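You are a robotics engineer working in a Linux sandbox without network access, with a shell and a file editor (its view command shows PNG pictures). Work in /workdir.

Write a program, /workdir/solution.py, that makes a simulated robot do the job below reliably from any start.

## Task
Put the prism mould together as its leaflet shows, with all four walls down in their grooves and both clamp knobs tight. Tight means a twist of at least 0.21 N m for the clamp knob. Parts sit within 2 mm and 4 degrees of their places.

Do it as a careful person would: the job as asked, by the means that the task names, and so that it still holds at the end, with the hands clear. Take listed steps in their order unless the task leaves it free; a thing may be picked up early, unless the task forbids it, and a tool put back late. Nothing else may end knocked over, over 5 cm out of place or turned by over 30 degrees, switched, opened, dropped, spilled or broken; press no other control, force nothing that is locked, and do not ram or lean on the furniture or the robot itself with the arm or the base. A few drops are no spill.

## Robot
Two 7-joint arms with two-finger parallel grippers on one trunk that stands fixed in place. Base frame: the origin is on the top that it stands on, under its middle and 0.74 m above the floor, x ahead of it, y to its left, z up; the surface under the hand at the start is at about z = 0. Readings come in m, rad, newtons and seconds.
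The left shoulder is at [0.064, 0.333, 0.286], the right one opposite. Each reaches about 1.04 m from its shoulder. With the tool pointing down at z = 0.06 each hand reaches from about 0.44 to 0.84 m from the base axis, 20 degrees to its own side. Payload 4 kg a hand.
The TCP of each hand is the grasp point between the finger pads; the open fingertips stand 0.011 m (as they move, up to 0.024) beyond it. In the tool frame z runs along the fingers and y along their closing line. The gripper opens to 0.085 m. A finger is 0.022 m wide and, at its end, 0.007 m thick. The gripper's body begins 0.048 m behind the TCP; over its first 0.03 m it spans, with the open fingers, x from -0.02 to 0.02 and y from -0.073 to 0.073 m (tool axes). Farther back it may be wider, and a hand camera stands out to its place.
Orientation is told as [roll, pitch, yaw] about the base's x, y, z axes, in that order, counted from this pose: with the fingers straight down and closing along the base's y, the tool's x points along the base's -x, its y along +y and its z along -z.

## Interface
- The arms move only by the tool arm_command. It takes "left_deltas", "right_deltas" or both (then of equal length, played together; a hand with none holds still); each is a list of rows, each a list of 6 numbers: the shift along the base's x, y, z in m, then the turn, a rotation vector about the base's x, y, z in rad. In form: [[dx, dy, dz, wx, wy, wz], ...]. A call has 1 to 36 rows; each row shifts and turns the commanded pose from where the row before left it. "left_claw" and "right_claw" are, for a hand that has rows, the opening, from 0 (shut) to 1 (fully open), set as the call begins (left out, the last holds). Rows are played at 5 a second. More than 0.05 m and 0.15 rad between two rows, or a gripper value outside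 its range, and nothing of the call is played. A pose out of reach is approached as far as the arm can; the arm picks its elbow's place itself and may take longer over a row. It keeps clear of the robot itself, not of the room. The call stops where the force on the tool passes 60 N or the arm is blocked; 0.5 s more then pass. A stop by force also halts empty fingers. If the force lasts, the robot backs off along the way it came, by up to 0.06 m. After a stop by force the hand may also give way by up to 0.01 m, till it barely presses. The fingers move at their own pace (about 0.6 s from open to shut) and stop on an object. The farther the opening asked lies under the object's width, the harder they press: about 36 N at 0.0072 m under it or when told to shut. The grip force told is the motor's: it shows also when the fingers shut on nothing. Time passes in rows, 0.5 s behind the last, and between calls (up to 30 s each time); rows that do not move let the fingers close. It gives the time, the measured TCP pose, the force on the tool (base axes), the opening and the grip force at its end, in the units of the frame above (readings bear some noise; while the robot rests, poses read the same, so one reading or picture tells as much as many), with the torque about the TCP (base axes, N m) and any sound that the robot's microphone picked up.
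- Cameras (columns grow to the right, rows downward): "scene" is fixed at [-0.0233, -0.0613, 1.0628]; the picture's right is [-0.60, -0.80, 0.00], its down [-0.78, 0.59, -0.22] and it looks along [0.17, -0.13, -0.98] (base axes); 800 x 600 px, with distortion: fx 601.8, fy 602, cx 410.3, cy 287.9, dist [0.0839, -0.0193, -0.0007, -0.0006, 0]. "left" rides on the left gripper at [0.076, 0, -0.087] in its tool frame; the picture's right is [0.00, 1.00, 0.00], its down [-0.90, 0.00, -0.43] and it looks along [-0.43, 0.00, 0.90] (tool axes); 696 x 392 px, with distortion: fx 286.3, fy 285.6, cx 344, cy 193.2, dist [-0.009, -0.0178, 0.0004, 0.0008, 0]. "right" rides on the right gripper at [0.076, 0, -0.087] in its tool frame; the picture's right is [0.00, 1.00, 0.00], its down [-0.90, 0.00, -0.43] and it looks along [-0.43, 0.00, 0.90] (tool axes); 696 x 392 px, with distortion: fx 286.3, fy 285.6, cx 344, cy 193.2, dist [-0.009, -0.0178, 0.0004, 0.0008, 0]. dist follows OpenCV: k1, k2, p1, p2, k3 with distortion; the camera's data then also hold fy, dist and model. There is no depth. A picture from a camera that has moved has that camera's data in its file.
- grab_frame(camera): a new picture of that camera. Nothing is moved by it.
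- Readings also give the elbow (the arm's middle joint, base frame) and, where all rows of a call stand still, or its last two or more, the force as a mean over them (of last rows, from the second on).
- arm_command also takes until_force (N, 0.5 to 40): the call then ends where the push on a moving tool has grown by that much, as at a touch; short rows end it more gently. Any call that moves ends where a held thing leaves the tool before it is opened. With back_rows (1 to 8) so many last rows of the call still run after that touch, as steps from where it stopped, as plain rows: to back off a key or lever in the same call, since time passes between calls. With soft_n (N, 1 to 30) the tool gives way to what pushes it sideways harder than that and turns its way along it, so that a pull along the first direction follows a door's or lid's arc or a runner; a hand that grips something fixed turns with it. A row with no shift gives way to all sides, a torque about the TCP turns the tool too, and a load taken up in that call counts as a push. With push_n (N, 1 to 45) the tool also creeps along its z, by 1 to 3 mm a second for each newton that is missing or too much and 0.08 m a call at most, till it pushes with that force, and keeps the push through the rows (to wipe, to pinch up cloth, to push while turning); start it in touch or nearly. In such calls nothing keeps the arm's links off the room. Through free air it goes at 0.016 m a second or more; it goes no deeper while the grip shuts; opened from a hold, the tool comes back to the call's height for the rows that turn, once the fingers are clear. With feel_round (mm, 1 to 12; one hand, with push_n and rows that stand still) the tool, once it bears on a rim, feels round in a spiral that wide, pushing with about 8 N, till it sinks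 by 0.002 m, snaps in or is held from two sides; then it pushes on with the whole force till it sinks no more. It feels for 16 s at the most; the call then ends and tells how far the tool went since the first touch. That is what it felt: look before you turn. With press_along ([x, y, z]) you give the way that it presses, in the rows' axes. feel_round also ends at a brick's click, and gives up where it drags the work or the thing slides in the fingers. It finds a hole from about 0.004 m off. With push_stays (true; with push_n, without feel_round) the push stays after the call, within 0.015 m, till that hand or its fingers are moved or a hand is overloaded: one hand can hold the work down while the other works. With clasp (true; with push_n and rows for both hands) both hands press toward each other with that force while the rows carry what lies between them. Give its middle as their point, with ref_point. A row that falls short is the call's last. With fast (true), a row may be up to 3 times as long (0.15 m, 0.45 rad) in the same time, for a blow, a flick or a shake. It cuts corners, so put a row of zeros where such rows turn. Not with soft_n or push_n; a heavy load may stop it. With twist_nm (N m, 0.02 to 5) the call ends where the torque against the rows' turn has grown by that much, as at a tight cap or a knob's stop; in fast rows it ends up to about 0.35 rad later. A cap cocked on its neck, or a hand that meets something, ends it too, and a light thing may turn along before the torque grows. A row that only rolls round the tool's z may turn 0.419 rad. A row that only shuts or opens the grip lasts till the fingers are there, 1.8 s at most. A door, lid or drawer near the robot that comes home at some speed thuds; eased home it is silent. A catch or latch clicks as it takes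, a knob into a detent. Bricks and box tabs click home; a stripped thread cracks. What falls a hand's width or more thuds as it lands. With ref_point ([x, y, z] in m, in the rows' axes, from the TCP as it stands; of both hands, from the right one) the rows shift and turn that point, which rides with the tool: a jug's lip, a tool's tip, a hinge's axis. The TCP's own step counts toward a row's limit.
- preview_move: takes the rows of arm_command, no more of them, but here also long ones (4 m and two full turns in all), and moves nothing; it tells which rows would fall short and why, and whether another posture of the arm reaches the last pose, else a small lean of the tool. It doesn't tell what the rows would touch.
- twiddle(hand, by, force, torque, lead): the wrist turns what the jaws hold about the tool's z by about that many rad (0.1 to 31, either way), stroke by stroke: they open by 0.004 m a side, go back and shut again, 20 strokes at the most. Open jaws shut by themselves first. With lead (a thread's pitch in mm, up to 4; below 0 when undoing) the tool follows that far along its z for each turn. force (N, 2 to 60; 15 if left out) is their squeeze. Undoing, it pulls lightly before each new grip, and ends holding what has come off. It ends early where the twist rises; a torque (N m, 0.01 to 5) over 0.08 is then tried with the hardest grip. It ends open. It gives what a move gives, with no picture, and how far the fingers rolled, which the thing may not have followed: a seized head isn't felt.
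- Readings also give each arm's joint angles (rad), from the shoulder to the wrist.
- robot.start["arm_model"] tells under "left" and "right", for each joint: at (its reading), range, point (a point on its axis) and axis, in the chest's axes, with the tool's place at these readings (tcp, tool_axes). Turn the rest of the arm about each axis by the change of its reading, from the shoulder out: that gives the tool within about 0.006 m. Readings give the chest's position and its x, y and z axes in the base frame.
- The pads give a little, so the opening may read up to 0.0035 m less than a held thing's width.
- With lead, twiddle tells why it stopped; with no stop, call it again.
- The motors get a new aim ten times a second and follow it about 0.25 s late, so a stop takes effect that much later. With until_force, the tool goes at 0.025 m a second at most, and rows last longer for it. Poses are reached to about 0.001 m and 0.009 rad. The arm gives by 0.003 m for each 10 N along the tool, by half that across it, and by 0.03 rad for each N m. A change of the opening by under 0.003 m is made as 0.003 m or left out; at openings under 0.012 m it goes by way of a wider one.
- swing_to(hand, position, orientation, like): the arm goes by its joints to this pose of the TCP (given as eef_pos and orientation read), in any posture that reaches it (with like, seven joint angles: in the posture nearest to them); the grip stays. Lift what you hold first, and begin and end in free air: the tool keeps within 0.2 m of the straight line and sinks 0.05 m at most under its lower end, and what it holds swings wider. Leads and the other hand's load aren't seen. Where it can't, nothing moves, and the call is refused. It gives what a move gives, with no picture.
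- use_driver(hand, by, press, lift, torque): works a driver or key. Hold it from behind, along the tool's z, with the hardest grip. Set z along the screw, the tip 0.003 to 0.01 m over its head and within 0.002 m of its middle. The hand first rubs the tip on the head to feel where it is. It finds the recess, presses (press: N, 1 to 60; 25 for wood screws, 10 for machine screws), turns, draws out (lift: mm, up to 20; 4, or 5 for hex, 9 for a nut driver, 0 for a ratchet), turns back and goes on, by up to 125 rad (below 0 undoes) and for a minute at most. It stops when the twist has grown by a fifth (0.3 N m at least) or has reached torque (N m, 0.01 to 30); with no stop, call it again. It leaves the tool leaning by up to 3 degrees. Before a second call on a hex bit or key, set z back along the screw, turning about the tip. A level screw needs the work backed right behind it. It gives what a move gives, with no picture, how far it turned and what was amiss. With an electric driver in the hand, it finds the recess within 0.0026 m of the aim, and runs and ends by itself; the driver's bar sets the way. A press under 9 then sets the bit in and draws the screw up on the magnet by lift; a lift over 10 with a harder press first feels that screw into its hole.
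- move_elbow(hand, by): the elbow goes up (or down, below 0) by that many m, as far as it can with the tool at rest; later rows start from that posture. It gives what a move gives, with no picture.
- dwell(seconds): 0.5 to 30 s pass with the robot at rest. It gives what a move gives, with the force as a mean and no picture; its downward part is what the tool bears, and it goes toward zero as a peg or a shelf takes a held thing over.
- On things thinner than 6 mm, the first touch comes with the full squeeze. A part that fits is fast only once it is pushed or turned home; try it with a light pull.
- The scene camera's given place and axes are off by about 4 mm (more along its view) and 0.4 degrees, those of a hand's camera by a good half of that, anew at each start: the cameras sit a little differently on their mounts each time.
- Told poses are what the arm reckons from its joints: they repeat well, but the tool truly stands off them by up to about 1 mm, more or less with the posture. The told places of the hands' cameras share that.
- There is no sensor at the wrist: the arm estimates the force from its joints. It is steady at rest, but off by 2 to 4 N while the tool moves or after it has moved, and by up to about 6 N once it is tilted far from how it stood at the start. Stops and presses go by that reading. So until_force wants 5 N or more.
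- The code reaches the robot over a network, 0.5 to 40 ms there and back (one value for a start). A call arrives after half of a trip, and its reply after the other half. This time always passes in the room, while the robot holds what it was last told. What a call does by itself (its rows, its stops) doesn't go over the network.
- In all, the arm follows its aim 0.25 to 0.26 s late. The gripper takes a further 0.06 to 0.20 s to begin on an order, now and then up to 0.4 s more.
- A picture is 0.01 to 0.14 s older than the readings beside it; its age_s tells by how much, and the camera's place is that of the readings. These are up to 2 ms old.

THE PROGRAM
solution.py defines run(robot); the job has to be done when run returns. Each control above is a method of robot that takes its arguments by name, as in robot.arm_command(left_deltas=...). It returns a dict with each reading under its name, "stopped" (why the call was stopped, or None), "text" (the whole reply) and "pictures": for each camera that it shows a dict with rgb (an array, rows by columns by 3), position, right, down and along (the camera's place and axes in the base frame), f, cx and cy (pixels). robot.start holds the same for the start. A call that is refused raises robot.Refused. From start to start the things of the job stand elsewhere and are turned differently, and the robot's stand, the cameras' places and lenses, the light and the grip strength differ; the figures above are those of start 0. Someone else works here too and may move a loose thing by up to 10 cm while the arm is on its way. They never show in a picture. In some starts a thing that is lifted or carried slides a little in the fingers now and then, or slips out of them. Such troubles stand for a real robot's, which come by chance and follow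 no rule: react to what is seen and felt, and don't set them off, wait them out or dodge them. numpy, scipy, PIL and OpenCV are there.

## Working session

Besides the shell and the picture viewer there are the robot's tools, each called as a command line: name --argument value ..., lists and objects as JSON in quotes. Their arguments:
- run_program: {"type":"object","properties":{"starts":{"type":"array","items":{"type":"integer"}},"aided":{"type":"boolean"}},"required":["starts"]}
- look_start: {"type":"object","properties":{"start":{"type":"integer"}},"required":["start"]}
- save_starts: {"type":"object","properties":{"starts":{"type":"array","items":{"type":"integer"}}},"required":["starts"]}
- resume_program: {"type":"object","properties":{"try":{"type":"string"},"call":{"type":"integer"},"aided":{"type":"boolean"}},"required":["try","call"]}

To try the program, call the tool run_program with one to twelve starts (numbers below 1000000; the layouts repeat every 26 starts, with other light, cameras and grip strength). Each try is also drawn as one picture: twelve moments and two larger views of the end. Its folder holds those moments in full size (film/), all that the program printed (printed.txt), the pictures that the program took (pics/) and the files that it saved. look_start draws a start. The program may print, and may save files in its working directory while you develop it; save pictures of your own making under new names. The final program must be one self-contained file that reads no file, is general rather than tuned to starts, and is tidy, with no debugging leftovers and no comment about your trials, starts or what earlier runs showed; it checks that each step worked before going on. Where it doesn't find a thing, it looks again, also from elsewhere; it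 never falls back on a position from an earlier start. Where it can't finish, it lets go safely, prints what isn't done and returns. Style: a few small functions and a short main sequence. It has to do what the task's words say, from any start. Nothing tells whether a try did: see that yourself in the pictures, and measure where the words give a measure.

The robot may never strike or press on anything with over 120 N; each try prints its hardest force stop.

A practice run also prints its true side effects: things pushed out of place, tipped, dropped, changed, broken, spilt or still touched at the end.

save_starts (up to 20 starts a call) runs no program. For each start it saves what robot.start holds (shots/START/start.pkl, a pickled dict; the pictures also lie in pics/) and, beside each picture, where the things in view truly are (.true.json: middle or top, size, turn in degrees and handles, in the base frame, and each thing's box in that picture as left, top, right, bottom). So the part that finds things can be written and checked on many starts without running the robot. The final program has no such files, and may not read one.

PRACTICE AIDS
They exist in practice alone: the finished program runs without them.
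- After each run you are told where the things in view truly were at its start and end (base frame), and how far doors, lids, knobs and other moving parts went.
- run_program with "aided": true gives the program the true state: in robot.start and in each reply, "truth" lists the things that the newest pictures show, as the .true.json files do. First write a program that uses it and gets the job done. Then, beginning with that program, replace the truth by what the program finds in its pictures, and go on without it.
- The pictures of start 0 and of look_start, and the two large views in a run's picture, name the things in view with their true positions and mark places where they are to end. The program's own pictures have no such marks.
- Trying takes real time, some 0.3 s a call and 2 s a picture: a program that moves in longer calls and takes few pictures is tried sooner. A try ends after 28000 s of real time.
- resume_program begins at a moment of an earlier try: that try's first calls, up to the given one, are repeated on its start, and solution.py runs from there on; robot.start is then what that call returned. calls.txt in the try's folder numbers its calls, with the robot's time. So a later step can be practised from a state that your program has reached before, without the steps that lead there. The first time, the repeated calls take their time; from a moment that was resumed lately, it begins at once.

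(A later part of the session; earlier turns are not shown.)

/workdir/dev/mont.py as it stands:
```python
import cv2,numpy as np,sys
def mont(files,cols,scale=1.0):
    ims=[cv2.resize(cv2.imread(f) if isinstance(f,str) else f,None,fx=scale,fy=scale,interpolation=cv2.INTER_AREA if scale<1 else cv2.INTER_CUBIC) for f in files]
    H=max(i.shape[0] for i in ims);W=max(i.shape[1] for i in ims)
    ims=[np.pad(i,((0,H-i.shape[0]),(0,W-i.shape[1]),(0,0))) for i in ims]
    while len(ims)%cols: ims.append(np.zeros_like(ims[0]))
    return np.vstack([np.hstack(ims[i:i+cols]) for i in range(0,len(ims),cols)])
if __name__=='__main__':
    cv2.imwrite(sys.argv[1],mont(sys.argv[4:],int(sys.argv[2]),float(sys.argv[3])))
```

View /workdir/dev/m2.png

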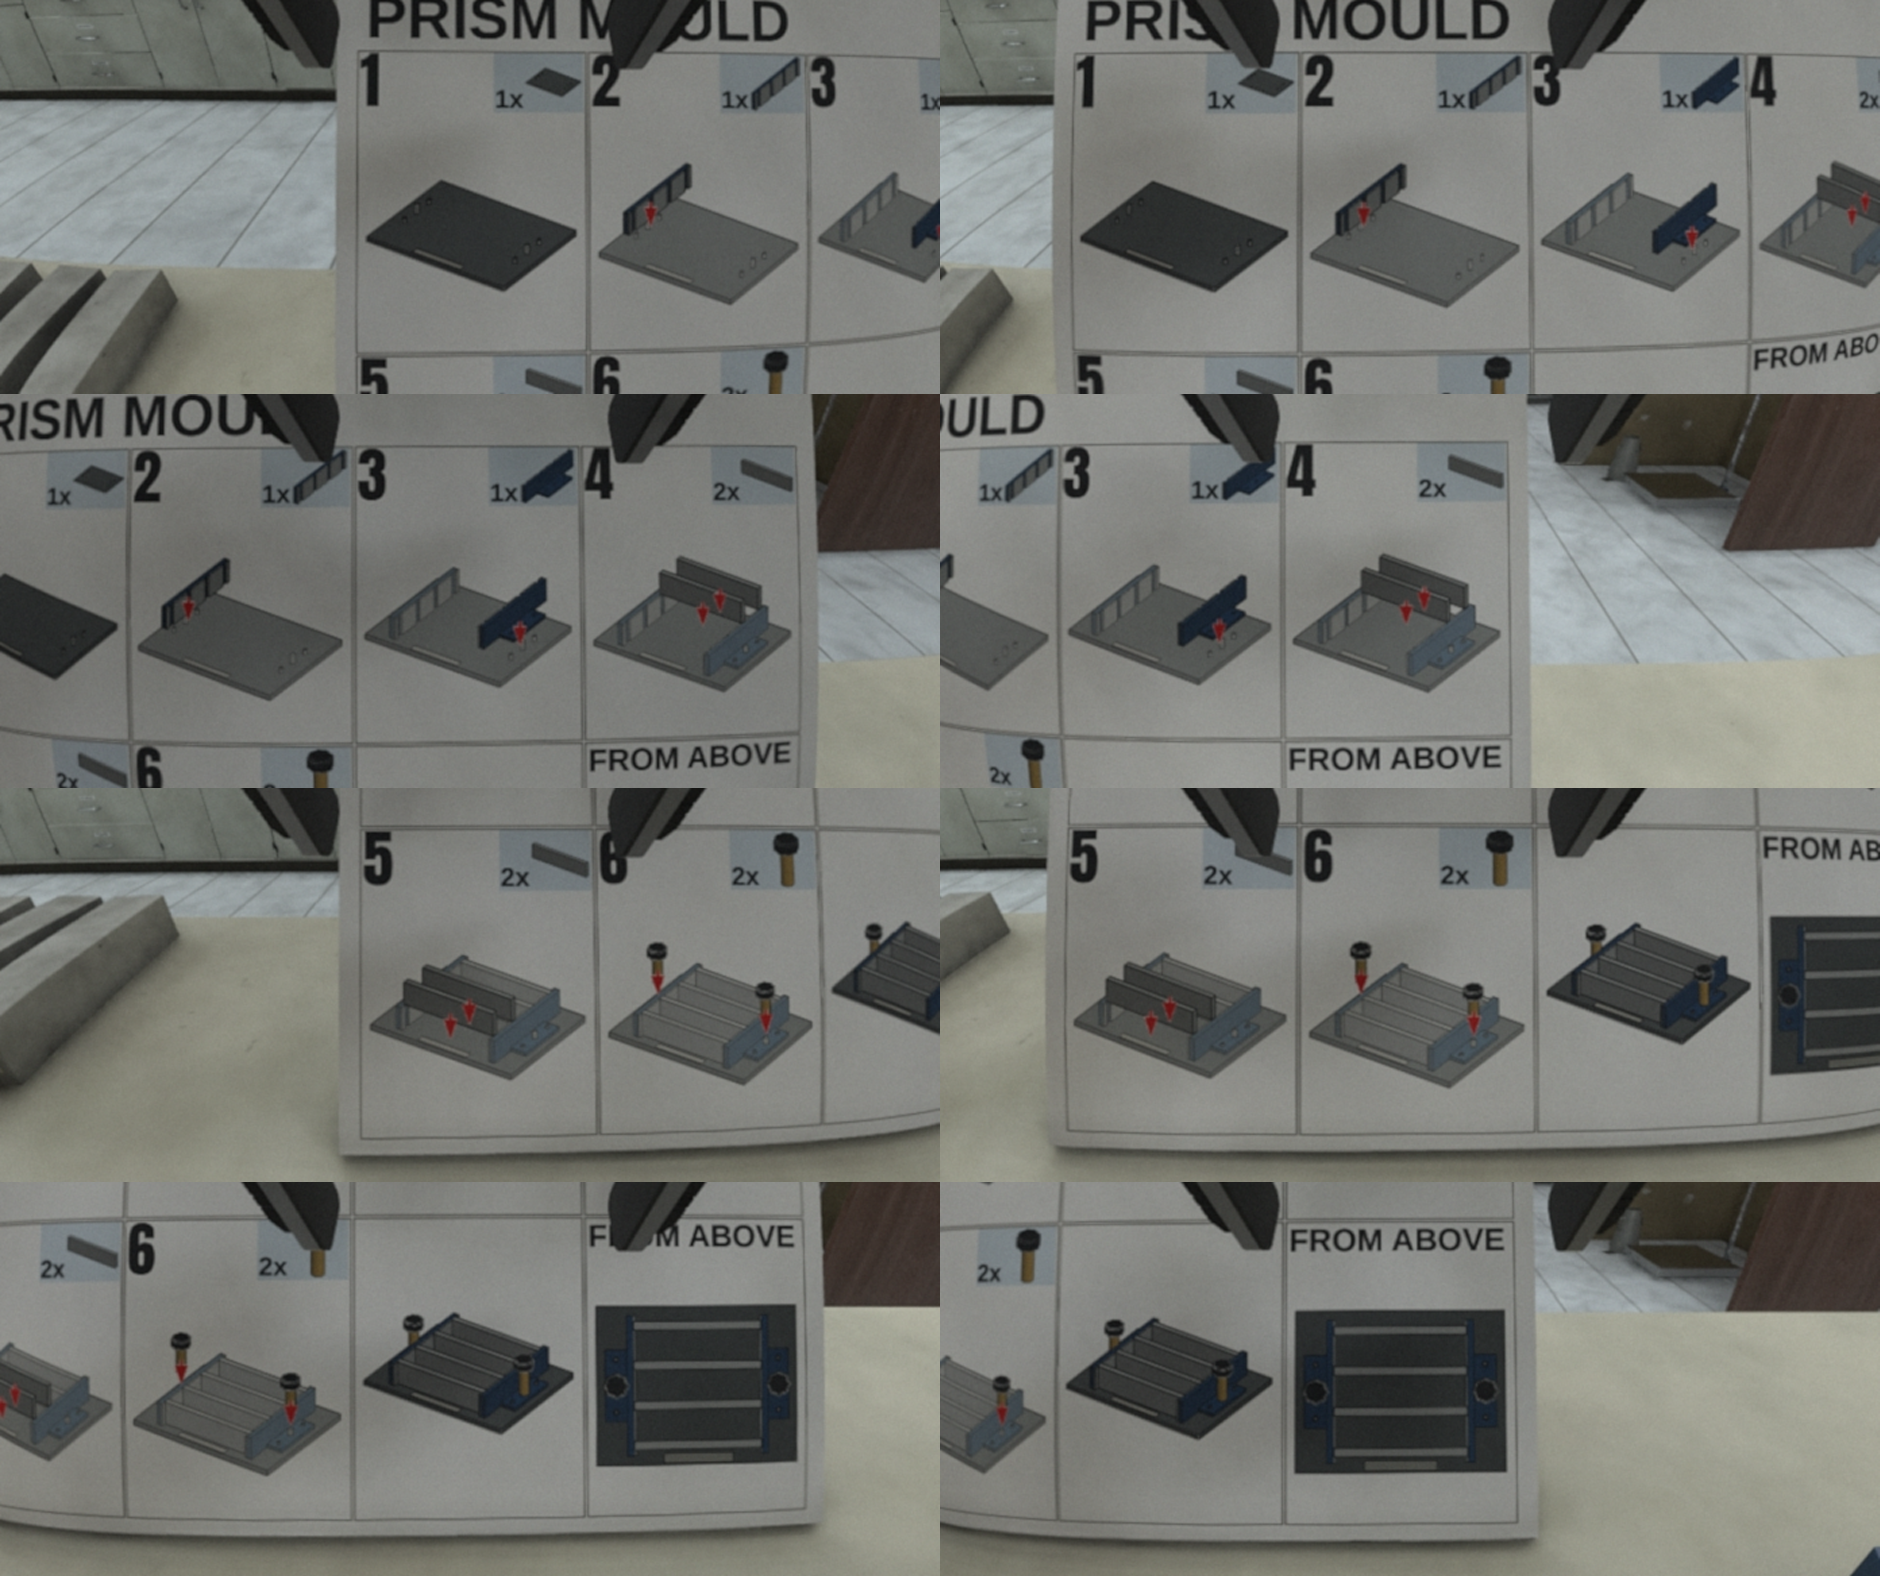

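View /workdir/dev/m3.png

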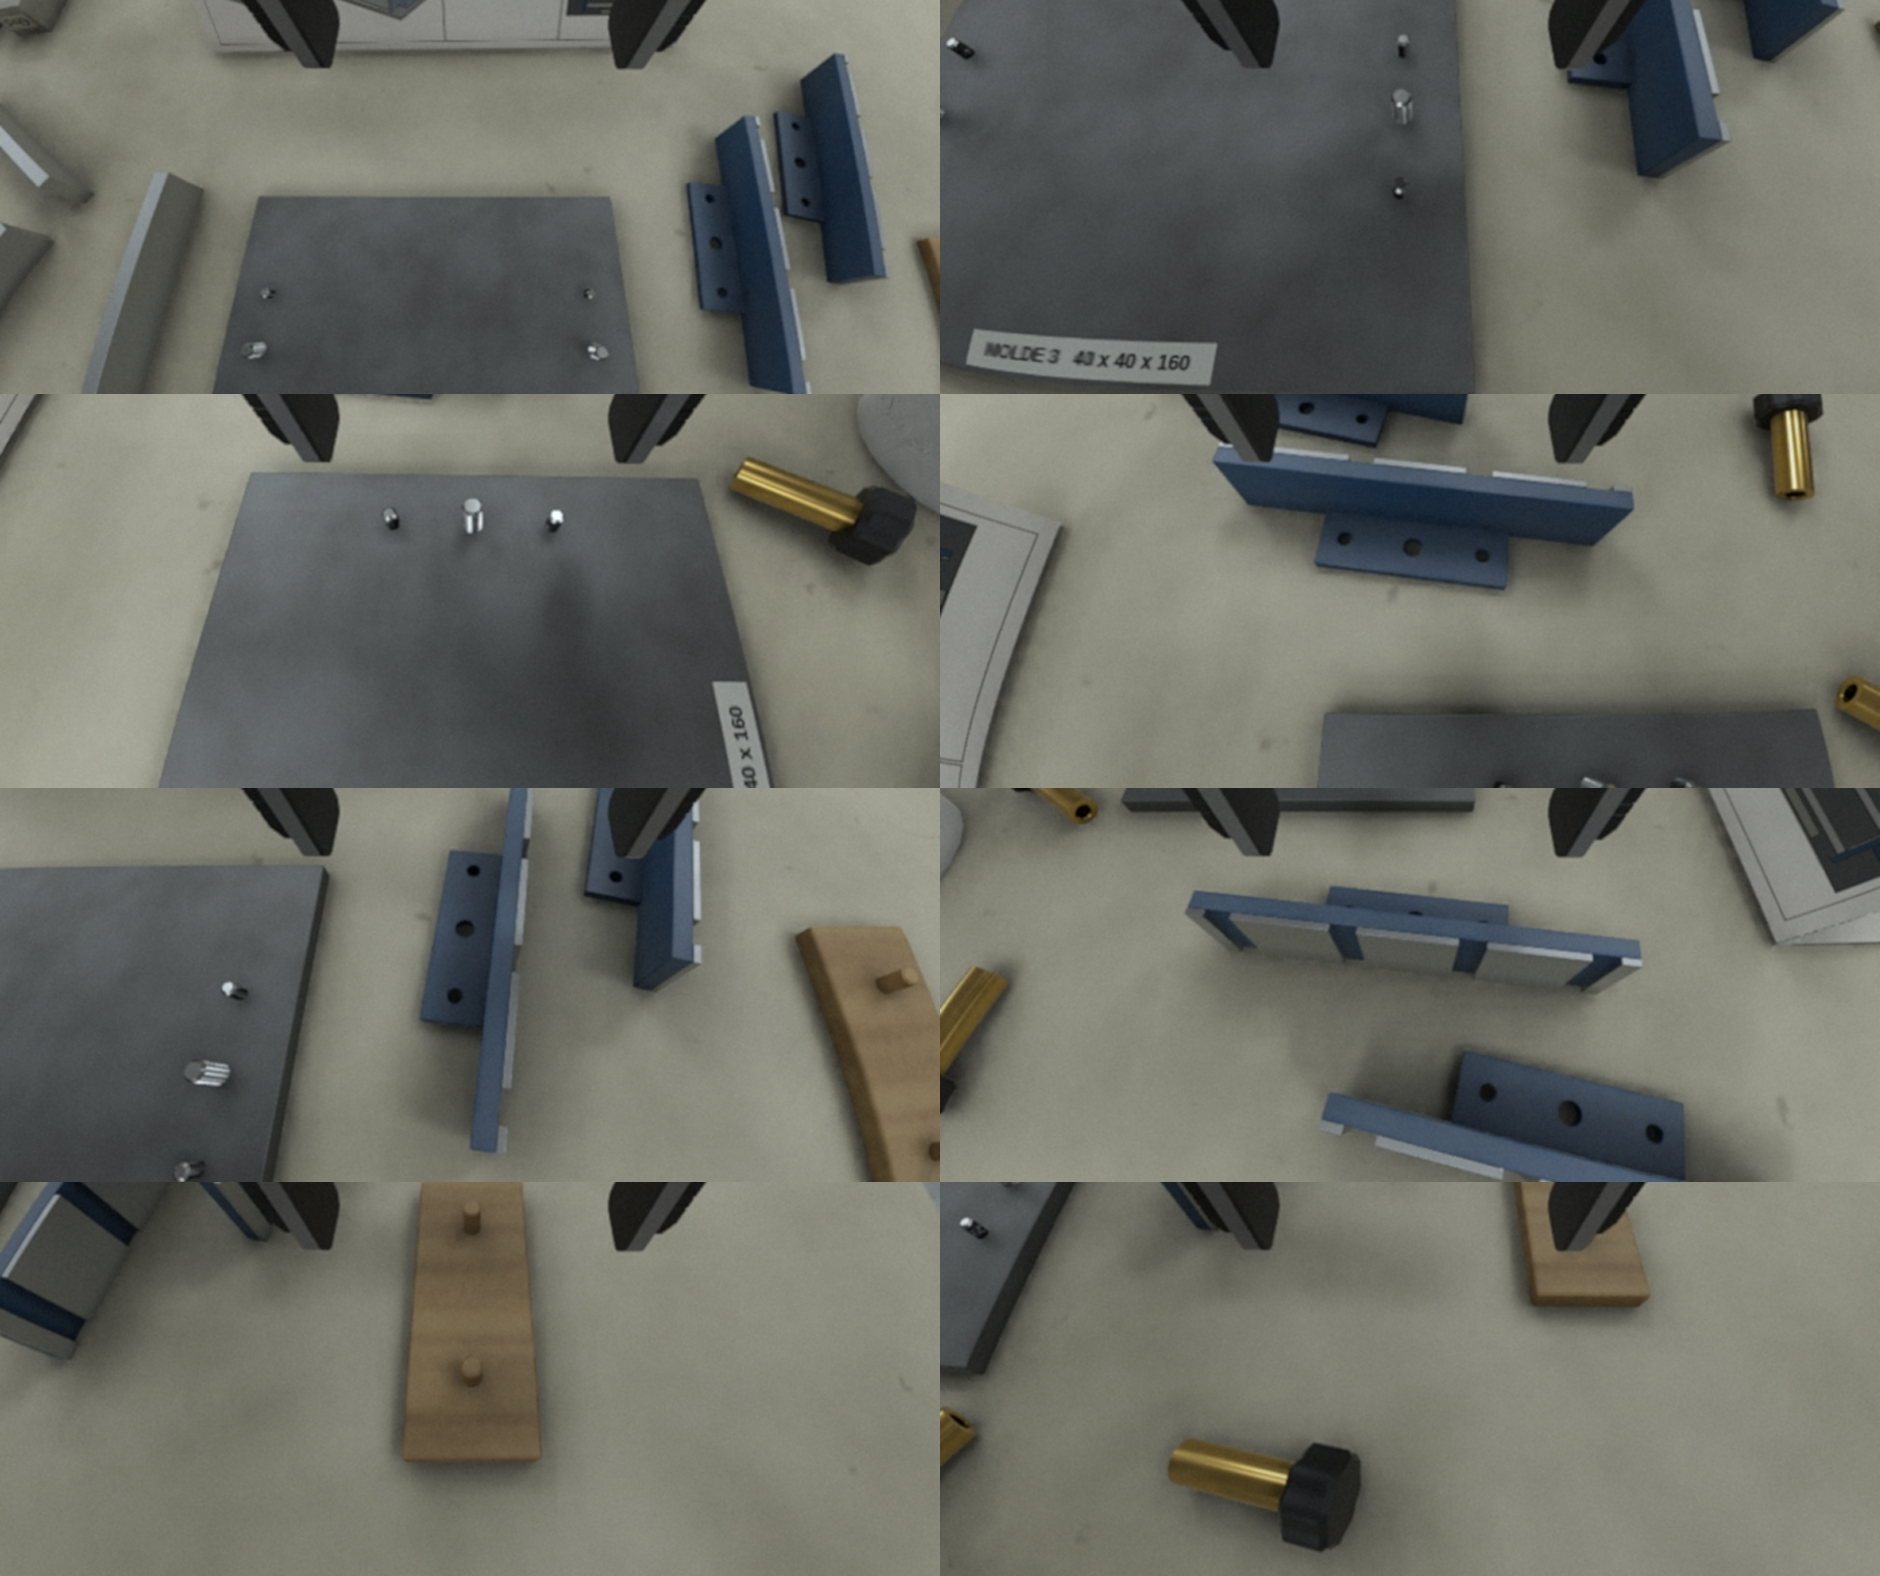

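```bash
cd /workdir
python3 - <<'E'
import sys; sys.path.insert(0,'dev')
from lib0 import *
import cv2
np.set_printoptions(precision=4,suppress=True,linewidth=160)
for s in range(8):
    d=pickle.load(open(f'shots/{s}/start.pkl','rb'))
    for h in ('left','right'):
        p=d['pictures'][h]; m=d['arm_model'][h]
        R=np.array(m['tool_axes']).T
        Rc=np.c_[p['right'],p['down'],p['along']]
        g=p['rgb'].astype(float).mean(2)
        col=g[225:260,228:240].mean(1); e=np.abs(np.diff(col)).argmax()+225
        print(s,h,R.T@(p['position']-d[h+'_eef_pos']),(R.T@Rc)[:,2],(R.T@Rc)[:,0],p['f'],p['fy'],p['cx'],p['cy'],p['dist'],e)
for s in (0,4,9):
  d=pickle.load(open(f'shots/{s}/start.pkl','rb'))
  for h in ('left','right'):
    m=d['arm_model'][h]
    P=np.array(m['point']+[m['tcp']])+d['chest position']; A=np.array(m['axis']); T=np.array(m['tool_axes']).T
    for i in range(7):
        R=Rot.from_rotvec(-m['at'][i]*A[i]/np.linalg.norm(A[i])).as_matrix()
        P[i+1:]=(P[i+1:]-P[i])@R.T+P[i]; A[i+1:]=A[i+1:]@R.T; T=R@T
    if s==0: print(h);print(np.c_[P[:7],A]);print(P[7],T)
    else: print(P[7])
E
```

```text
0 left [ 0.0758 -0.0001 -0.0855] [-0.4313  0.0001  0.9022] [0.0004 1.     0.0001] 286.3 285.6 344.0 193.2 [-0.009  -0.0178  0.0004  0.0008  0.    ] 237
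0 right [ 0.0751 -0.0006 -0.0878] [-0.4313  0.      0.9022] [0.0006 1.     0.0002] 286.3 285.6 344.0 193.2 [-0.009  -0.0178  0.0004  0.0008  0.    ] 236
1 left [ 0.0755 -0.     -0.0853] [-0.432   0.0006  0.9019] [-0.      1.     -0.0008] 286.3 285.6 344.0 193.2 [-0.009  -0.0178  0.0004  0.0008  0.    ] 236
1 right [ 0.075  -0.0005 -0.0881] [-0.4316  0.0004  0.902 ] [ 0.0002  1.     -0.0004] 286.3 285.6 344.0 193.2 [-0.009  -0.0178  0.0004  0.0008  0.    ] 245
2 left [ 0.0758 -0.0006 -0.0854] [-0.4313  0.0009  0.9022] [-0.0004  1.     -0.0012] 286.3 285.6 344.0 193.2 [-0.009  -0.0178  0.0004  0.0008  0.    ] 239
2 right [ 0.0755 -0.0005 -0.0878] [-0.4313  0.0008  0.9022] [-0.0001  1.     -0.001 ] 286.3 285.6 344.0 193.2 [-0.009  -0.0178  0.0004  0.0008  0.    ] 231
3 left [ 0.0756 -0.0002 -0.0858] [-0.4302 -0.0004  0.9027] [-0.0001  1.      0.0004] 286.3 285.6 344.0 193.2 [-0.009  -0.0178  0.0004  0.0008  0.    ] 233
3 right [ 0.0751 -0.0007 -0.0877] [-0.4303 -0.0004  0.9027] [0.0002 1.     0.0005] 286.3 285.6 344.0 193.2 [-0.009  -0.0178  0.0004  0.0008  0.    ] 232
4 left [ 0.0759 -0.0001 -0.0855] [-0.4296  0.0002  0.9031] [ 0.0005  1.     -0.0001] 286.3 285.6 344.0 193.2 [-0.009  -0.0178  0.0004  0.0008  0.    ] 233
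4 right [ 0.0751 -0.0004 -0.0876] [-0.4296  0.0005  0.903 ] [ 0.0001  1.     -0.0005] 286.3 285.6 344.0 193.2 [-0.009  -0.0178  0.0004  0.0008  0.    ] 240
5 left [ 0.0757 -0.0003 -0.0852] [-0.4307  0.0002  0.9024] [ 0.0002  1.     -0.0002] 286.3 285.6 344.0 193.2 [-0.009  -0.0178  0.0004  0.0008  0.    ] 234
5 right [ 0.0751 -0.0007 -0.0878] [-0.4307  0.0003  0.9024] [ 0.0004  1.     -0.0001] 286.3 285.6 344.0 193.2 [-0.009  -0.0178  0.0004  0.0008  0.    ] 234
6 left [ 0.076  -0.0001 -0.0853] [-0.4309  0.0009  0.9023] [-0.0005  1.     -0.0013] 286.3 285.6 344.0 193.2 [-0.009  -0.0178  0.0004  0.0008  0.    ] 240
6 right [ 0.075  -0.0006 -0.0879] [-0.431   0.0012  0.9023] [-0.0003  1.     -0.0014] 286.3 285.6 344.0 193.2 [-0.009  -0.0178  0.0004  0.0008  0.    ] 237
7 left [ 0.0758 -0.0001 -0.0854] [-0.4296  0.0003  0.9031] [ 0.0004  1.     -0.0001] 286.3 285.6 344.0 193.2 [-0.009  -0.0178  0.0004  0.0008  0.    ] 230
7 right [ 0.075  -0.0005 -0.0879] [-0.4297  0.0004  0.903 ] [ 0.0003  1.     -0.0003] 286.3 285.6 344.0 193.2 [-0.009  -0.0178  0.0004  0.0008  0.    ] 239
left
[[ 0.06    0.3301  0.1575  0.      0.     -1.    ]
 [ 0.06    0.3355  0.2858 -0.      1.      0.    ]
 [ 0.06    0.3419  0.4962 -0.0001  0.      1.    ]
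 [ 0.0599  0.3355  0.7066 -0.0002  1.      0.    ]
 [ 0.0599  0.3291  0.9151 -0.0001 -0.      1.    ]
 [ 0.06    0.3289  1.021  -0.0002  1.      0.    ]
 [ 0.06    0.3287  1.1884 -0.0002 -0.0001  1.    ]]
[0.06   0.3288 1.3305] [[-1.      0.0002 -0.0002]
 [-0.0002 -1.     -0.0001]
 [-0.0002 -0.0001  1.    ]]
right
[[ 0.06   -0.3299  0.1575  0.      0.      1.    ]
 [ 0.06   -0.3353  0.2858  0.      1.      0.    ]
 [ 0.06   -0.3416  0.4962 -0.0001  0.     -1.    ]
 [ 0.06   -0.3353  0.7066 -0.      1.      0.0001]
 [ 0.0601 -0.329   0.9151 -0.0002  0.0001 -1.    ]
 [ 0.0601 -0.3287  1.0211  0.0001  1.      0.0001]
 [ 0.0601 -0.3285  1.1885 -0.0001 -0.     -1.    ]]
[ 0.0601 -0.3285  1.3306] [[-1.     -0.0002  0.0001]
 [ 0.0002 -1.      0.    ]
 [ 0.0001  0.      1.    ]]
[0.06   0.3287 1.3302]
[ 0.06   -0.3284  1.3303]
[0.0599 0.3286 1.3304]
[ 0.06   -0.3288  1.3304]
```

```bash
cd /workdir; cat > dev/vz.py <<'E'
import numpy as np, cv2, pickle, sys, json
sys.path.insert(0,'/workdir/dev')
from mont import mont
from scipy.spatial.transform import Rotation as Rot
np.set_printoptions(precision=4,suppress=True,linewidth=170)
def proj(p,X):
    X=np.asarray(X,float); Rc=np.c_[p['right'],p['down'],p['along']]
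    c=(X-p['position'])@Rc; x=c[...,0]/c[...,2]; y=c[...,1]/c[...,2]
    k1,k2,p1,p2,k3=p['dist']; r=np.minimum(x*x+y*y,2.8); s=1+k1*r+k2*r*r
    return np.stack([p['f']*(x*s+2*p1*x*y+p2*(r+2*x*x))+p['cx'],p['fy']*(y*s+p1*(r+2*y*y)+2*p2*x*y)+p['cy']],-1)
def ortho(p,o,u,v,ur,vr,res,grid=None,gain=1):
    "rectify onto plane o+a*u+b*v; a to right, b up"
    a=np.arange(ur[0],ur[1],res); b=np.arange(vr[1],vr[0],-res)
    X=np.array(o)+a[None,:,None]*np.array(u)+b[:,None,None]*np.array(v)
    uv=proj(p,X).astype(np.float32)
    im=cv2.remap(np.ascontiguousarray(p['rgb'][...,::-1]),uv[...,0],uv[...,1],cv2.INTER_CUBIC)
    im=np.clip(im.astype(float)*gain,0,255).astype(np.uint8)
    if grid:
        ov=im.copy()
        for t in np.arange(np.ceil(ur[0]/grid),ur[1]/grid)*grid:
            x=int(round((t-ur[0])/res)); cv2.line(ov,(x,0),(x,len(b)),(0,255,255),1)
        for t in np.arange(np.ceil(vr[0]/grid),vr[1]/grid)*grid:
            y=int(round((vr[1]-t)/res)); cv2.line(ov,(0,y),(len(a),y),(0,255,255),1)
        im=cv2.addWeighted(im,0.7,ov,0.3,0)
        for t in np.arange(np.ceil(ur[0]/grid),ur[1]/grid)*grid:
            cv2.putText(im,'%d'%round(t*1000),(int((t-ur[0])/res)+1,10),0,0.33,(0,0,255),1)
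        for t in np.arange(np.ceil(vr[0]/grid),vr[1]/grid)*grid:
            cv2.putText(im,'%d'%round(t*1000),(0,int((vr[1]-t)/res)-1),0,0.33,(0,0,255),1)
    return im
def start(s): return pickle.load(open(f'/workdir/shots/{s}/start.pkl','rb'))
E
python3 - <<'E'
import sys; sys.path.insert(0,'dev')
from vz import *
ims=[]
for s in (7,52):
    ims.append(ortho(start(s)['pictures']['scene'],[0,0,0],[1,0,0],[0,0,1],(-0.2,0.15),(-0.05,0.35),0.0007,0.05,1.5))
ims.append(ortho(start(9)['pictures']['scene'],[0,0,0],[1,0,0],[0,0,1],(-0.5,0.3),(-0.05,1.1),0.002,0.1,1.5))
for s in (0,2,13):
    ims.append(ortho(start(s)['pictures']['scene'],[0,0,0.125],[1,0,0],[0,1,0],(-0.2,0.15),(-0.15,0.15),0.0007,0.05,1.5))
cv2.imwrite('dev/m1.png',mont(ims,3)[:1000])
E
```

```text
(no output)
```

View /workdir/dev/m1.png

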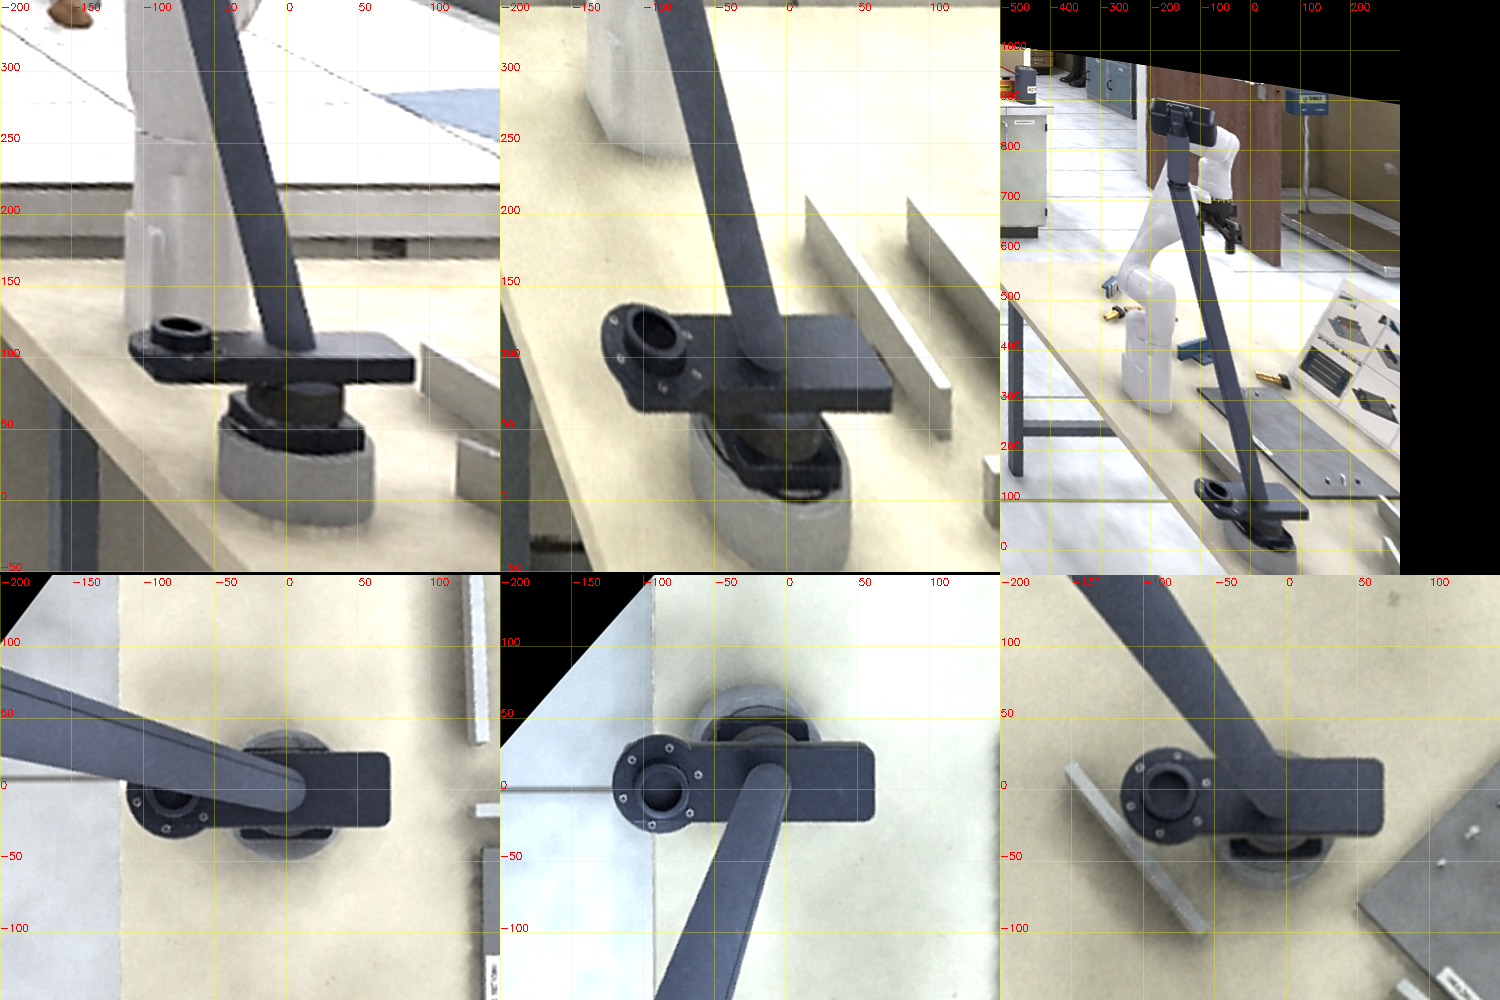

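```bash
cd /workdir
python3 - <<'E'
import sys; sys.path.insert(0,'dev')
from vz import *
ims=[]
d=start(23); ims.append(ortho(d['pictures']['scene'],d['right_eef_pos'],[-1,0,0],[0,0,1],(-0.1,0.15),(-0.03,0.25),0.0005,0.02,2.2))
d=start(7); ims.append(ortho(d['pictures']['scene'],d['right_eef_pos'],[-1,0,0],[0,0,1],(-0.1,0.2),(-0.03,0.39),0.00075,0.04,1.5))
d=start(22); ims.append(ortho(d['pictures']['scene'],d['left_eef_pos'],[0,1,0],[0,0,1],(-0.12,0.12),(-0.03,0.25),0.0005,0.02,2.2))
d=start(23); ims.append(ortho(d['pictures']['scene'],[0.06,-0.33,0],[1,0,0],[0,0,1],(-0.1,0.12),(-0.05,0.37),0.00075,0.04,1.2))
cv2.imwrite('dev/m1.png',np.hstack([i[:560] for i in ims]))
S=pickle.load(open('runs/003_start4/shots.pkl','rb'))
print([s['pose'][0] for s in S[9:]])
E
```

```text
[array([ 0.3993, -0.2002,  0.2012]), array([ 0.3047, -0.2797,  0.0696]), array([ 0.3046, -0.281 ,  0.0696]), array([ 0.3706, -0.3778,  0.0907]), array([ 0.3705, -0.376 ,  0.0893]), array([ 0.3707, -0.3768,  0.09  ]), array([ 0.3044, -0.5612,  0.0697]), array([ 0.2381, -0.4828,  0.0702])]
```

View /workdir/dev/m1.png

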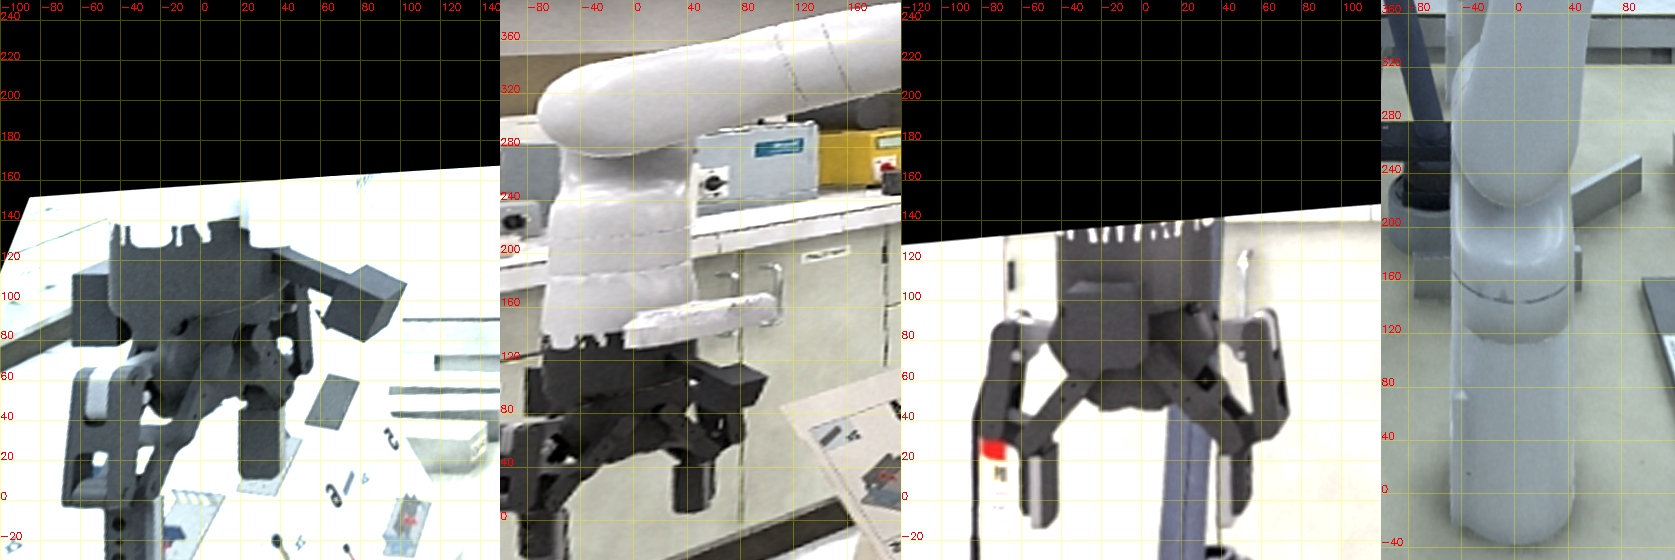

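```bash
cd /workdir
python3 - <<'E'
import sys; sys.path.insert(0,'dev')
from vz import *
S=pickle.load(open('runs/003_start4/shots.pkl','rb'))
P=[s['pic'] for s in S]
a=np.radians(83); u=np.array([np.cos(a),np.sin(a),0]); v=np.array([np.sin(a),-np.cos(a),0])
c=np.array([0.371,-0.377,0])
ims=[ortho(P[12],c+[0,0,0.006],v,u,(-0.1,0.1),(-0.03,0.03),0.00022,0.01,1.8),
ortho(P[14],c+[0,0,0.04],v,u,(-0.1,0.1),(-0.04,0.02),0.00022,0.01,1.5),
ortho(P[11],[0.305,-0.17,0.01],[1,0,0],[0,1,0],(-0.1,0.1),(-0.14,-0.08),0.00022,0.01,1.5),
ortho(P[15],[0.305,-0.56,0.012],[1,0,0],[0,1,0],(-0.1,0.1),(-0.03,0.03),0.00022,0.01,1.5),
ortho(P[16],[0.167,-0.432,0.012],[np.sin(0.157),-np.cos(0.157),0],[np.cos(0.157),np.sin(0.157),0],(-0.1,0.1),(-0.03,0.03),0.00022,0.01,1.5),
ortho(P[13],c+[0,0,0.04],v,u,(-0.1,0.1),(-0.04,0.02),0.00022,0.01,1.5)]
cv2.imwrite('dev/m1.png',mont(ims,2))
E
```

```text
(no output)
```

View /workdir/dev/m1.png

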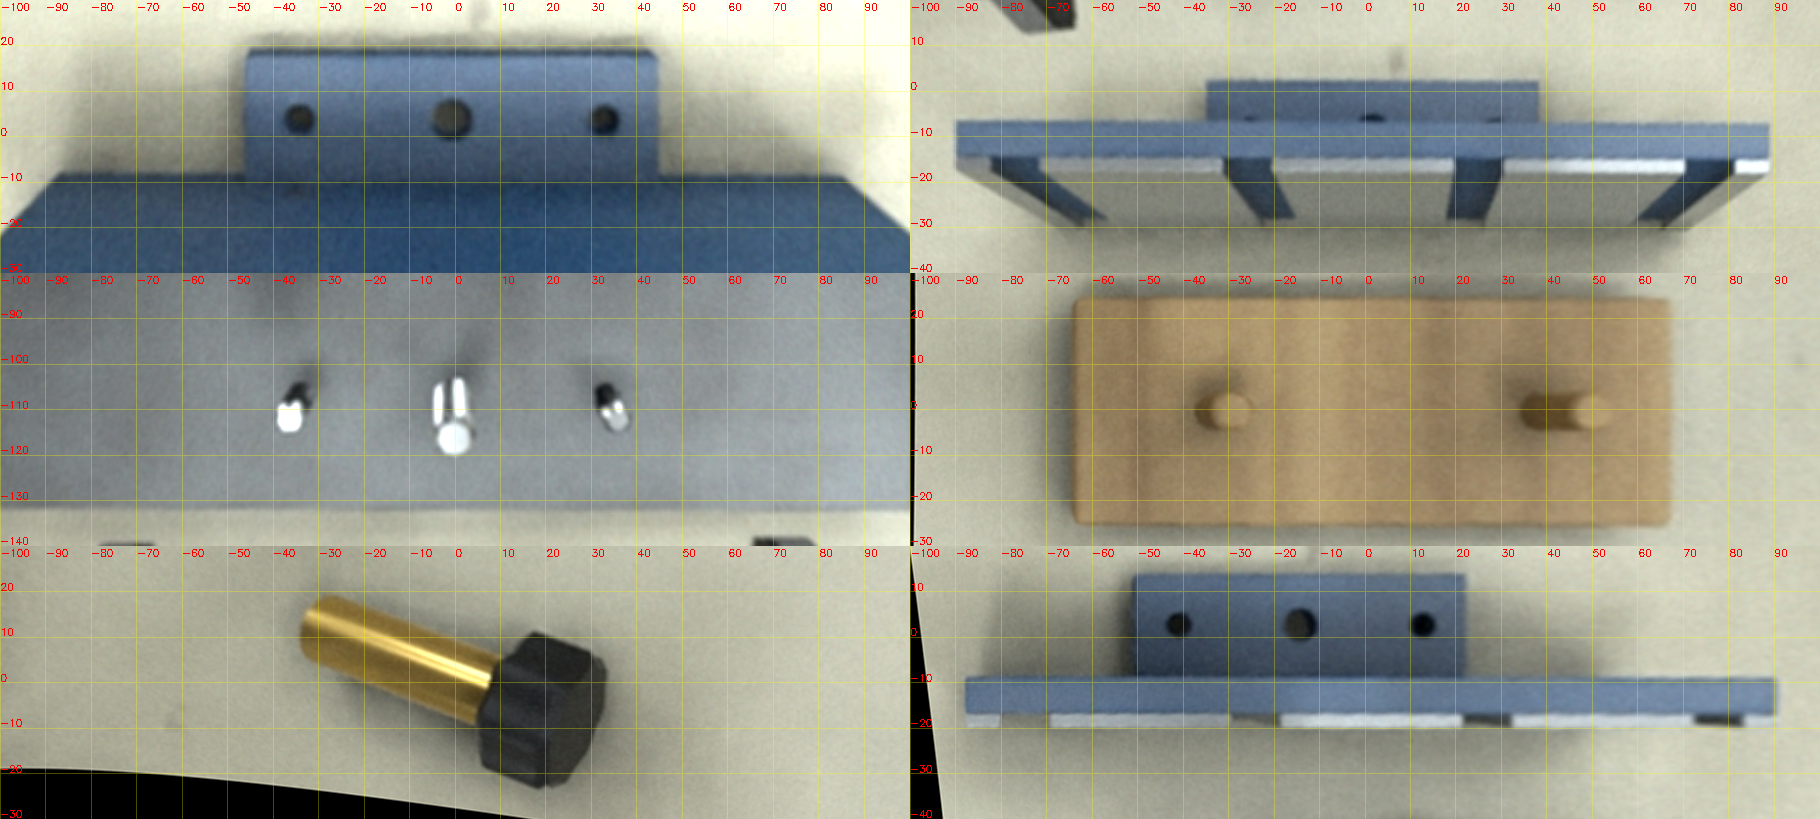

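```bash
cd /workdir; mkdir -p src; cat > src/a_head.py <<'E'
"""Assemble the prism mould: both end plates, the four walls, then the two clamp knobs."""
import itertools

import cv2
import numpy as np
from scipy.spatial.transform import Rotation

HANDS = ("left", "right")
X, Y, Z = np.eye(3)
RANDOM = np.random.default_rng(0)


# ---------------------------------------------------------------- rigid motions

def pose(shift=(0, 0, 0), turn=(0, 0, 0)):
    """A 4 x 4 pose from a shift and a rotation vector or matrix."""
    result = np.eye(4)
    result[:3, :3] = turn if np.ndim(turn) == 2 else cv2.Rodrigues(np.array(turn, float))[0]
    result[:3, 3] = shift
    return result


def inverse(frame):
    return pose(-frame[:3, :3].T @ frame[:3, 3], frame[:3, :3].T)


def apply(frame, points):
    return np.asarray(points) @ frame[:3, :3].T + frame[:3, 3]


def difference(start, end):
    """The shift and the rotation vector, in base axes, that lead from one pose to another."""
    turn = Rotation.from_matrix(end[..., :3, :3] @ np.swapaxes(start[..., :3, :3], -1, -2))
    return np.concatenate([end[..., :3, 3] - start[..., :3, 3], turn.as_rotvec()], -1)


def moved(frame, shift, turn=(0, 0, 0)):
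    """The pose shifted, and turned about its own origin, in base axes."""
    return pose(frame[:3, 3] + shift, pose(turn=turn)[:3, :3] @ frame[:3, :3])


def norm(vectors):
    return np.sqrt(np.einsum("...i,...i", vectors, vectors))


def unit(vectors):
    return vectors / (norm(vectors)[..., None] + 1e-12)

E
cat > src/b_kin.py <<'E'

# ---------------------------------------------------------------- kinematics

class Chain:
    """Kinematics of one arm, for many postures at a time."""

    def __init__(self, model, chest):
        points = np.array(model["point"] + [model["tcp"]]) + chest
        axes, tool = unit(np.array(model["axis"])), np.array(model["tool_axes"]).T
        for i, angle in enumerate(model["at"]):
            back = pose(turn=-angle * axes[i])[:3, :3]
            points[i + 1:] = (points[i + 1:] - points[i]) @ back.T + points[i]
            axes[i + 1:], tool = axes[i + 1:] @ back.T, back @ tool
        self.points, self.axes, self.tool = points, axes.round(), tool.round()
        self.low, self.high = np.array(model["range"]).T

    def forward(self, postures):
        """Joint places (with the TCP last), joint axes and tool poses."""
        postures = np.atleast_2d(postures)
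        turn = np.tile(np.eye(3), (len(postures), 1, 1))
        places, axes = [np.tile(self.points[0], (len(postures), 1))], []
        for axis, link, angle in zip(self.axes, np.diff(self.points, axis=0), postures.T[..., None, None]):
            cross = np.cross(np.eye(3), axis)
            turn = turn @ (np.eye(3) + np.sin(angle) * cross + (1 - np.cos(angle)) * (cross @ cross))
            axes.append(turn @ axis)
            places.append(places[-1] + turn @ link)
        tools = np.tile(np.eye(4), (len(postures), 1, 1))
        tools[:, :3, :3], tools[:, :3, 3] = turn @ self.tool, places[-1]
        return np.stack(places, 1), np.stack(axes, 1), tools

    def margin(self, postures):
        """How far each posture is from a joint's end or a stretched elbow."""
        room = np.minimum(postures - self.low, self.high - postures)
        return np.minimum(room.min(-1), 0.4 * postures[..., 3] - 0.06)

    def follow(self, postures, tools, rounds=5):
        """The nearest postures that give these tool poses, and whether they do."""
        for _ in range(rounds):
            places, axes, now = self.forward(postures)
            error = difference(now, tools)
            rates = np.concatenate([np.cross(axes, places[:, 7:] - places[:, :7]), axes], 2)
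            step = rates @ np.linalg.solve(rates.mT @ rates + 2e-5 * np.eye(6), error[..., None])
            postures = np.clip(postures + np.clip(step[..., 0], -0.4, 0.4), self.low, self.high)
        return postures, np.abs(error).max(1) < 5e-4

    def solve(self, tools, swivels=np.linspace(-1.6, 1.6, 9)):
        """All postures for these tool poses over the elbow's swivel, with the index of their pose."""
        tools = np.reshape(tools, (-1, 4, 4))
        upper, fore, hand = np.diff(self.points[[1, 3, 5, 7], 2])
        span = tools[:, :3, 3] - hand * tools[:, :3, 2] - [*self.points[0, :2], self.points[1, 2]]
        bend = np.arccos(np.clip((norm(span) ** 2 - upper ** 2 - fore ** 2) / (2 * upper * fore), -1, 1))
        index = np.repeat(np.flatnonzero((bend > 0.1) & (bend < self.high[3] + 0.02)), len(swivels))
        if not len(index):
            return np.zeros((0, 7)), index
        way, bend = unit(span[index]), bend[index]
        lean = np.arccos(way[:, 2]) - np.arctan2(fore * np.sin(bend), upper + fore * np.cos(bend))
        shoulder = (Rotation.from_rotvec(way * (np.resize(swivels, len(index))[:, None] + 1e-3))
                    * Rotation.from_euler("ZY", np.c_[np.arctan2(way[:, 1], way[:, 0]), lean]))
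        elbow = shoulder * Rotation.from_rotvec(bend[:, None] * Y)
        wrist = elbow.inv() * Rotation.from_matrix(tools[index, :3, :3] @ self.tool.T)
        first, last = ([angles, angles * [1, -1, 1] + [np.pi, 0, np.pi]]
                       for angles in (shoulder.as_euler("ZYZ"), wrist.as_euler("ZYZ")))
        postures = np.concatenate([np.c_[a, bend, b] for a in first for b in last]) * self.axes.sum(1)
        postures, index = (postures + np.pi) % (2 * np.pi) - np.pi, np.tile(index, 4)
        near = self.margin(postures) > -0.03
        if not near.any():
            return postures[near], index[near]
        postures, exact = self.follow(postures[near], tools[index[near]], 4)
        good = exact & (self.margin(postures) > 0.015)
        return postures[good], index[near][good]

E
cat > dev/e2.py <<'E'
import pickle,time
DOWN=np.diag([-1.,1,-1])
def run(robot):
    np.set_printoptions(precision=4,suppress=True,linewidth=170)
    C={h:Chain(robot.start['arm_model'][h],robot.start['chest position']) for h in HANDS}
    last=[robot.start]; shots=[]
    def T(h): return pose(last[0][h+'_eef_pos'],Rotation.from_euler('xyz',last[0][h+'_orientation']).as_matrix()@DOWN)
    def swing(h,q):
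        t=C[h].forward(q)[2][0]; t0=last[0]['time']; q0=np.array(last[0][h+'_joint angles']); w=time.time()
        try: r=robot.swing_to(hand=h,position=t[:3,3].tolist(),orientation=Rotation.from_matrix(t[:3,:3]@DOWN).as_euler('xyz').tolist(),like=q.tolist())
        except robot.Refused as e: print('REF',e); return False
        last[0]=r
        print(h,'dq %.2f dt %.1f real %.1f'%(abs(q-q0).max(),r['time']-t0,time.time()-w),r['stopped'],'qerr',np.array(r[h+'_joint angles'])-q,'err',difference(t,T(h))*1000,'fk',difference(C[h].forward(r[h+'_joint angles'])[2][0],T(h))*1000)
        return True
    def goto(h,t,sw=None):
        q,_=C[h].solve(t) if sw is None else C[h].solve(t,[sw])
        if not len(q): print('no ik'); return False
        q0=np.array(last[0][h+'_joint angles'])
        ez=C[h].forward(q)[0][:,3,2]
        return swing(h,q[np.argmin(abs(q-q0).sum(1)-10*ez-10*np.minimum(C[h].margin(q),0.2))])
    def shot(h,name=''):
        last[0]=robot.dwell(seconds=0.5)
        r=robot.grab_frame(camera=h); shots.append(dict(name=name,hand=h,pic=r['pictures'][h],T=T(h),q=last[0][h+'_joint angles']))
    def tool(p,yaw,pitch=0): return pose(p,Rotation.from_euler('yz',[pitch,yaw]).as_matrix()@DOWN)
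    goto('left',tool([0.4,0.35,0.35],0)); print(last[0]['text'])
    for i in range(6):
        last[0]=robot.dwell(seconds=0.5); print(last[0]['left_eef_pos'],last[0]['left_orientation'],last[0]['left_joint angles'],last[0]['left_contact_force'],last[0]['left_wrist_torque'])
    for i in range(3):
        p=robot.grab_frame(camera='left')['pictures']['left']; print(p['position'],p['right'],p['along'])
    h='right'
    for z in (0.2,0.08):
      for yaw in (0,1.57,3.14,-1.57):
        if goto(h,tool([0.305,-0.17,z],yaw)): shot(h,'base')
    for y in (-0.275,-0.065):
      for yaw in (0,1.57,3.14,-1.57):
        if goto(h,tool([0.305,y,0.055],yaw,-0.3)): shot(h,'pins')
    goto(h,tool([0.35,-0.25,0.15],-1.57))
    for yaw in (-1.57,0,1.57,3.14):
        if goto(h,tool([0.371,-0.377,0.08],yaw)): shot(h,'plate')
    goto(h,tool([0.35,-0.2,0.15],1.57))
    for yaw in (1.57,0,-1.57):
        if goto(h,tool([0.33,0.015,0.08],yaw)): shot(h,'wall')
    goto(h,tool([0.35,-0.55,0.25],0))
    h='left'
    for z in (0.2,0.08):
      for yaw in (0,1.57,3.14,-1.57):
        if goto(h,tool([0.305,-0.17,z],yaw)): shot(h,'base')
    for yaw in (0,-0.7,-1.57):
        if goto(h,tool([0.19,-0.27,0.06],yaw)): shot(h,'knob')
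    pickle.dump(shots,open('shots.pkl','wb'))
E
cat src/a_head.py src/b_kin.py dev/e2.py > solution.py
python3 - <<'E'
from solution import *
d=pickle.load(open('shots/0/start.pkl','rb'))
np.set_printoptions(precision=3,suppress=True,linewidth=170)
for h in HANDS:
    c=Chain(d['arm_model'][h],d['chest position'])
    t=c.forward(d[h+'_joint angles'])[2]; print(t[0,:3,3],d[h+'_eef_pos'])
    w=time.time(); q,i=c.solve(np.tile(t,(100,1,1))); print(time.time()-w,len(q)); print(c.solve(t,[0])[0])
E
```

```text
[ 0.373 -0.042  0.28 ] [0.3733, -0.0421, 0.2804]
0.044951438903808594 3100
[[ 0.87   0.446  0.002  1.367 -0.001  1.329  2.274]]
[ 0.399 -0.586  0.283] [0.3997, -0.5865, 0.2832]
0.04087710380554199 2700
[[-0.651  0.303 -0.002  1.573  0.002  1.265 -2.492]]
```

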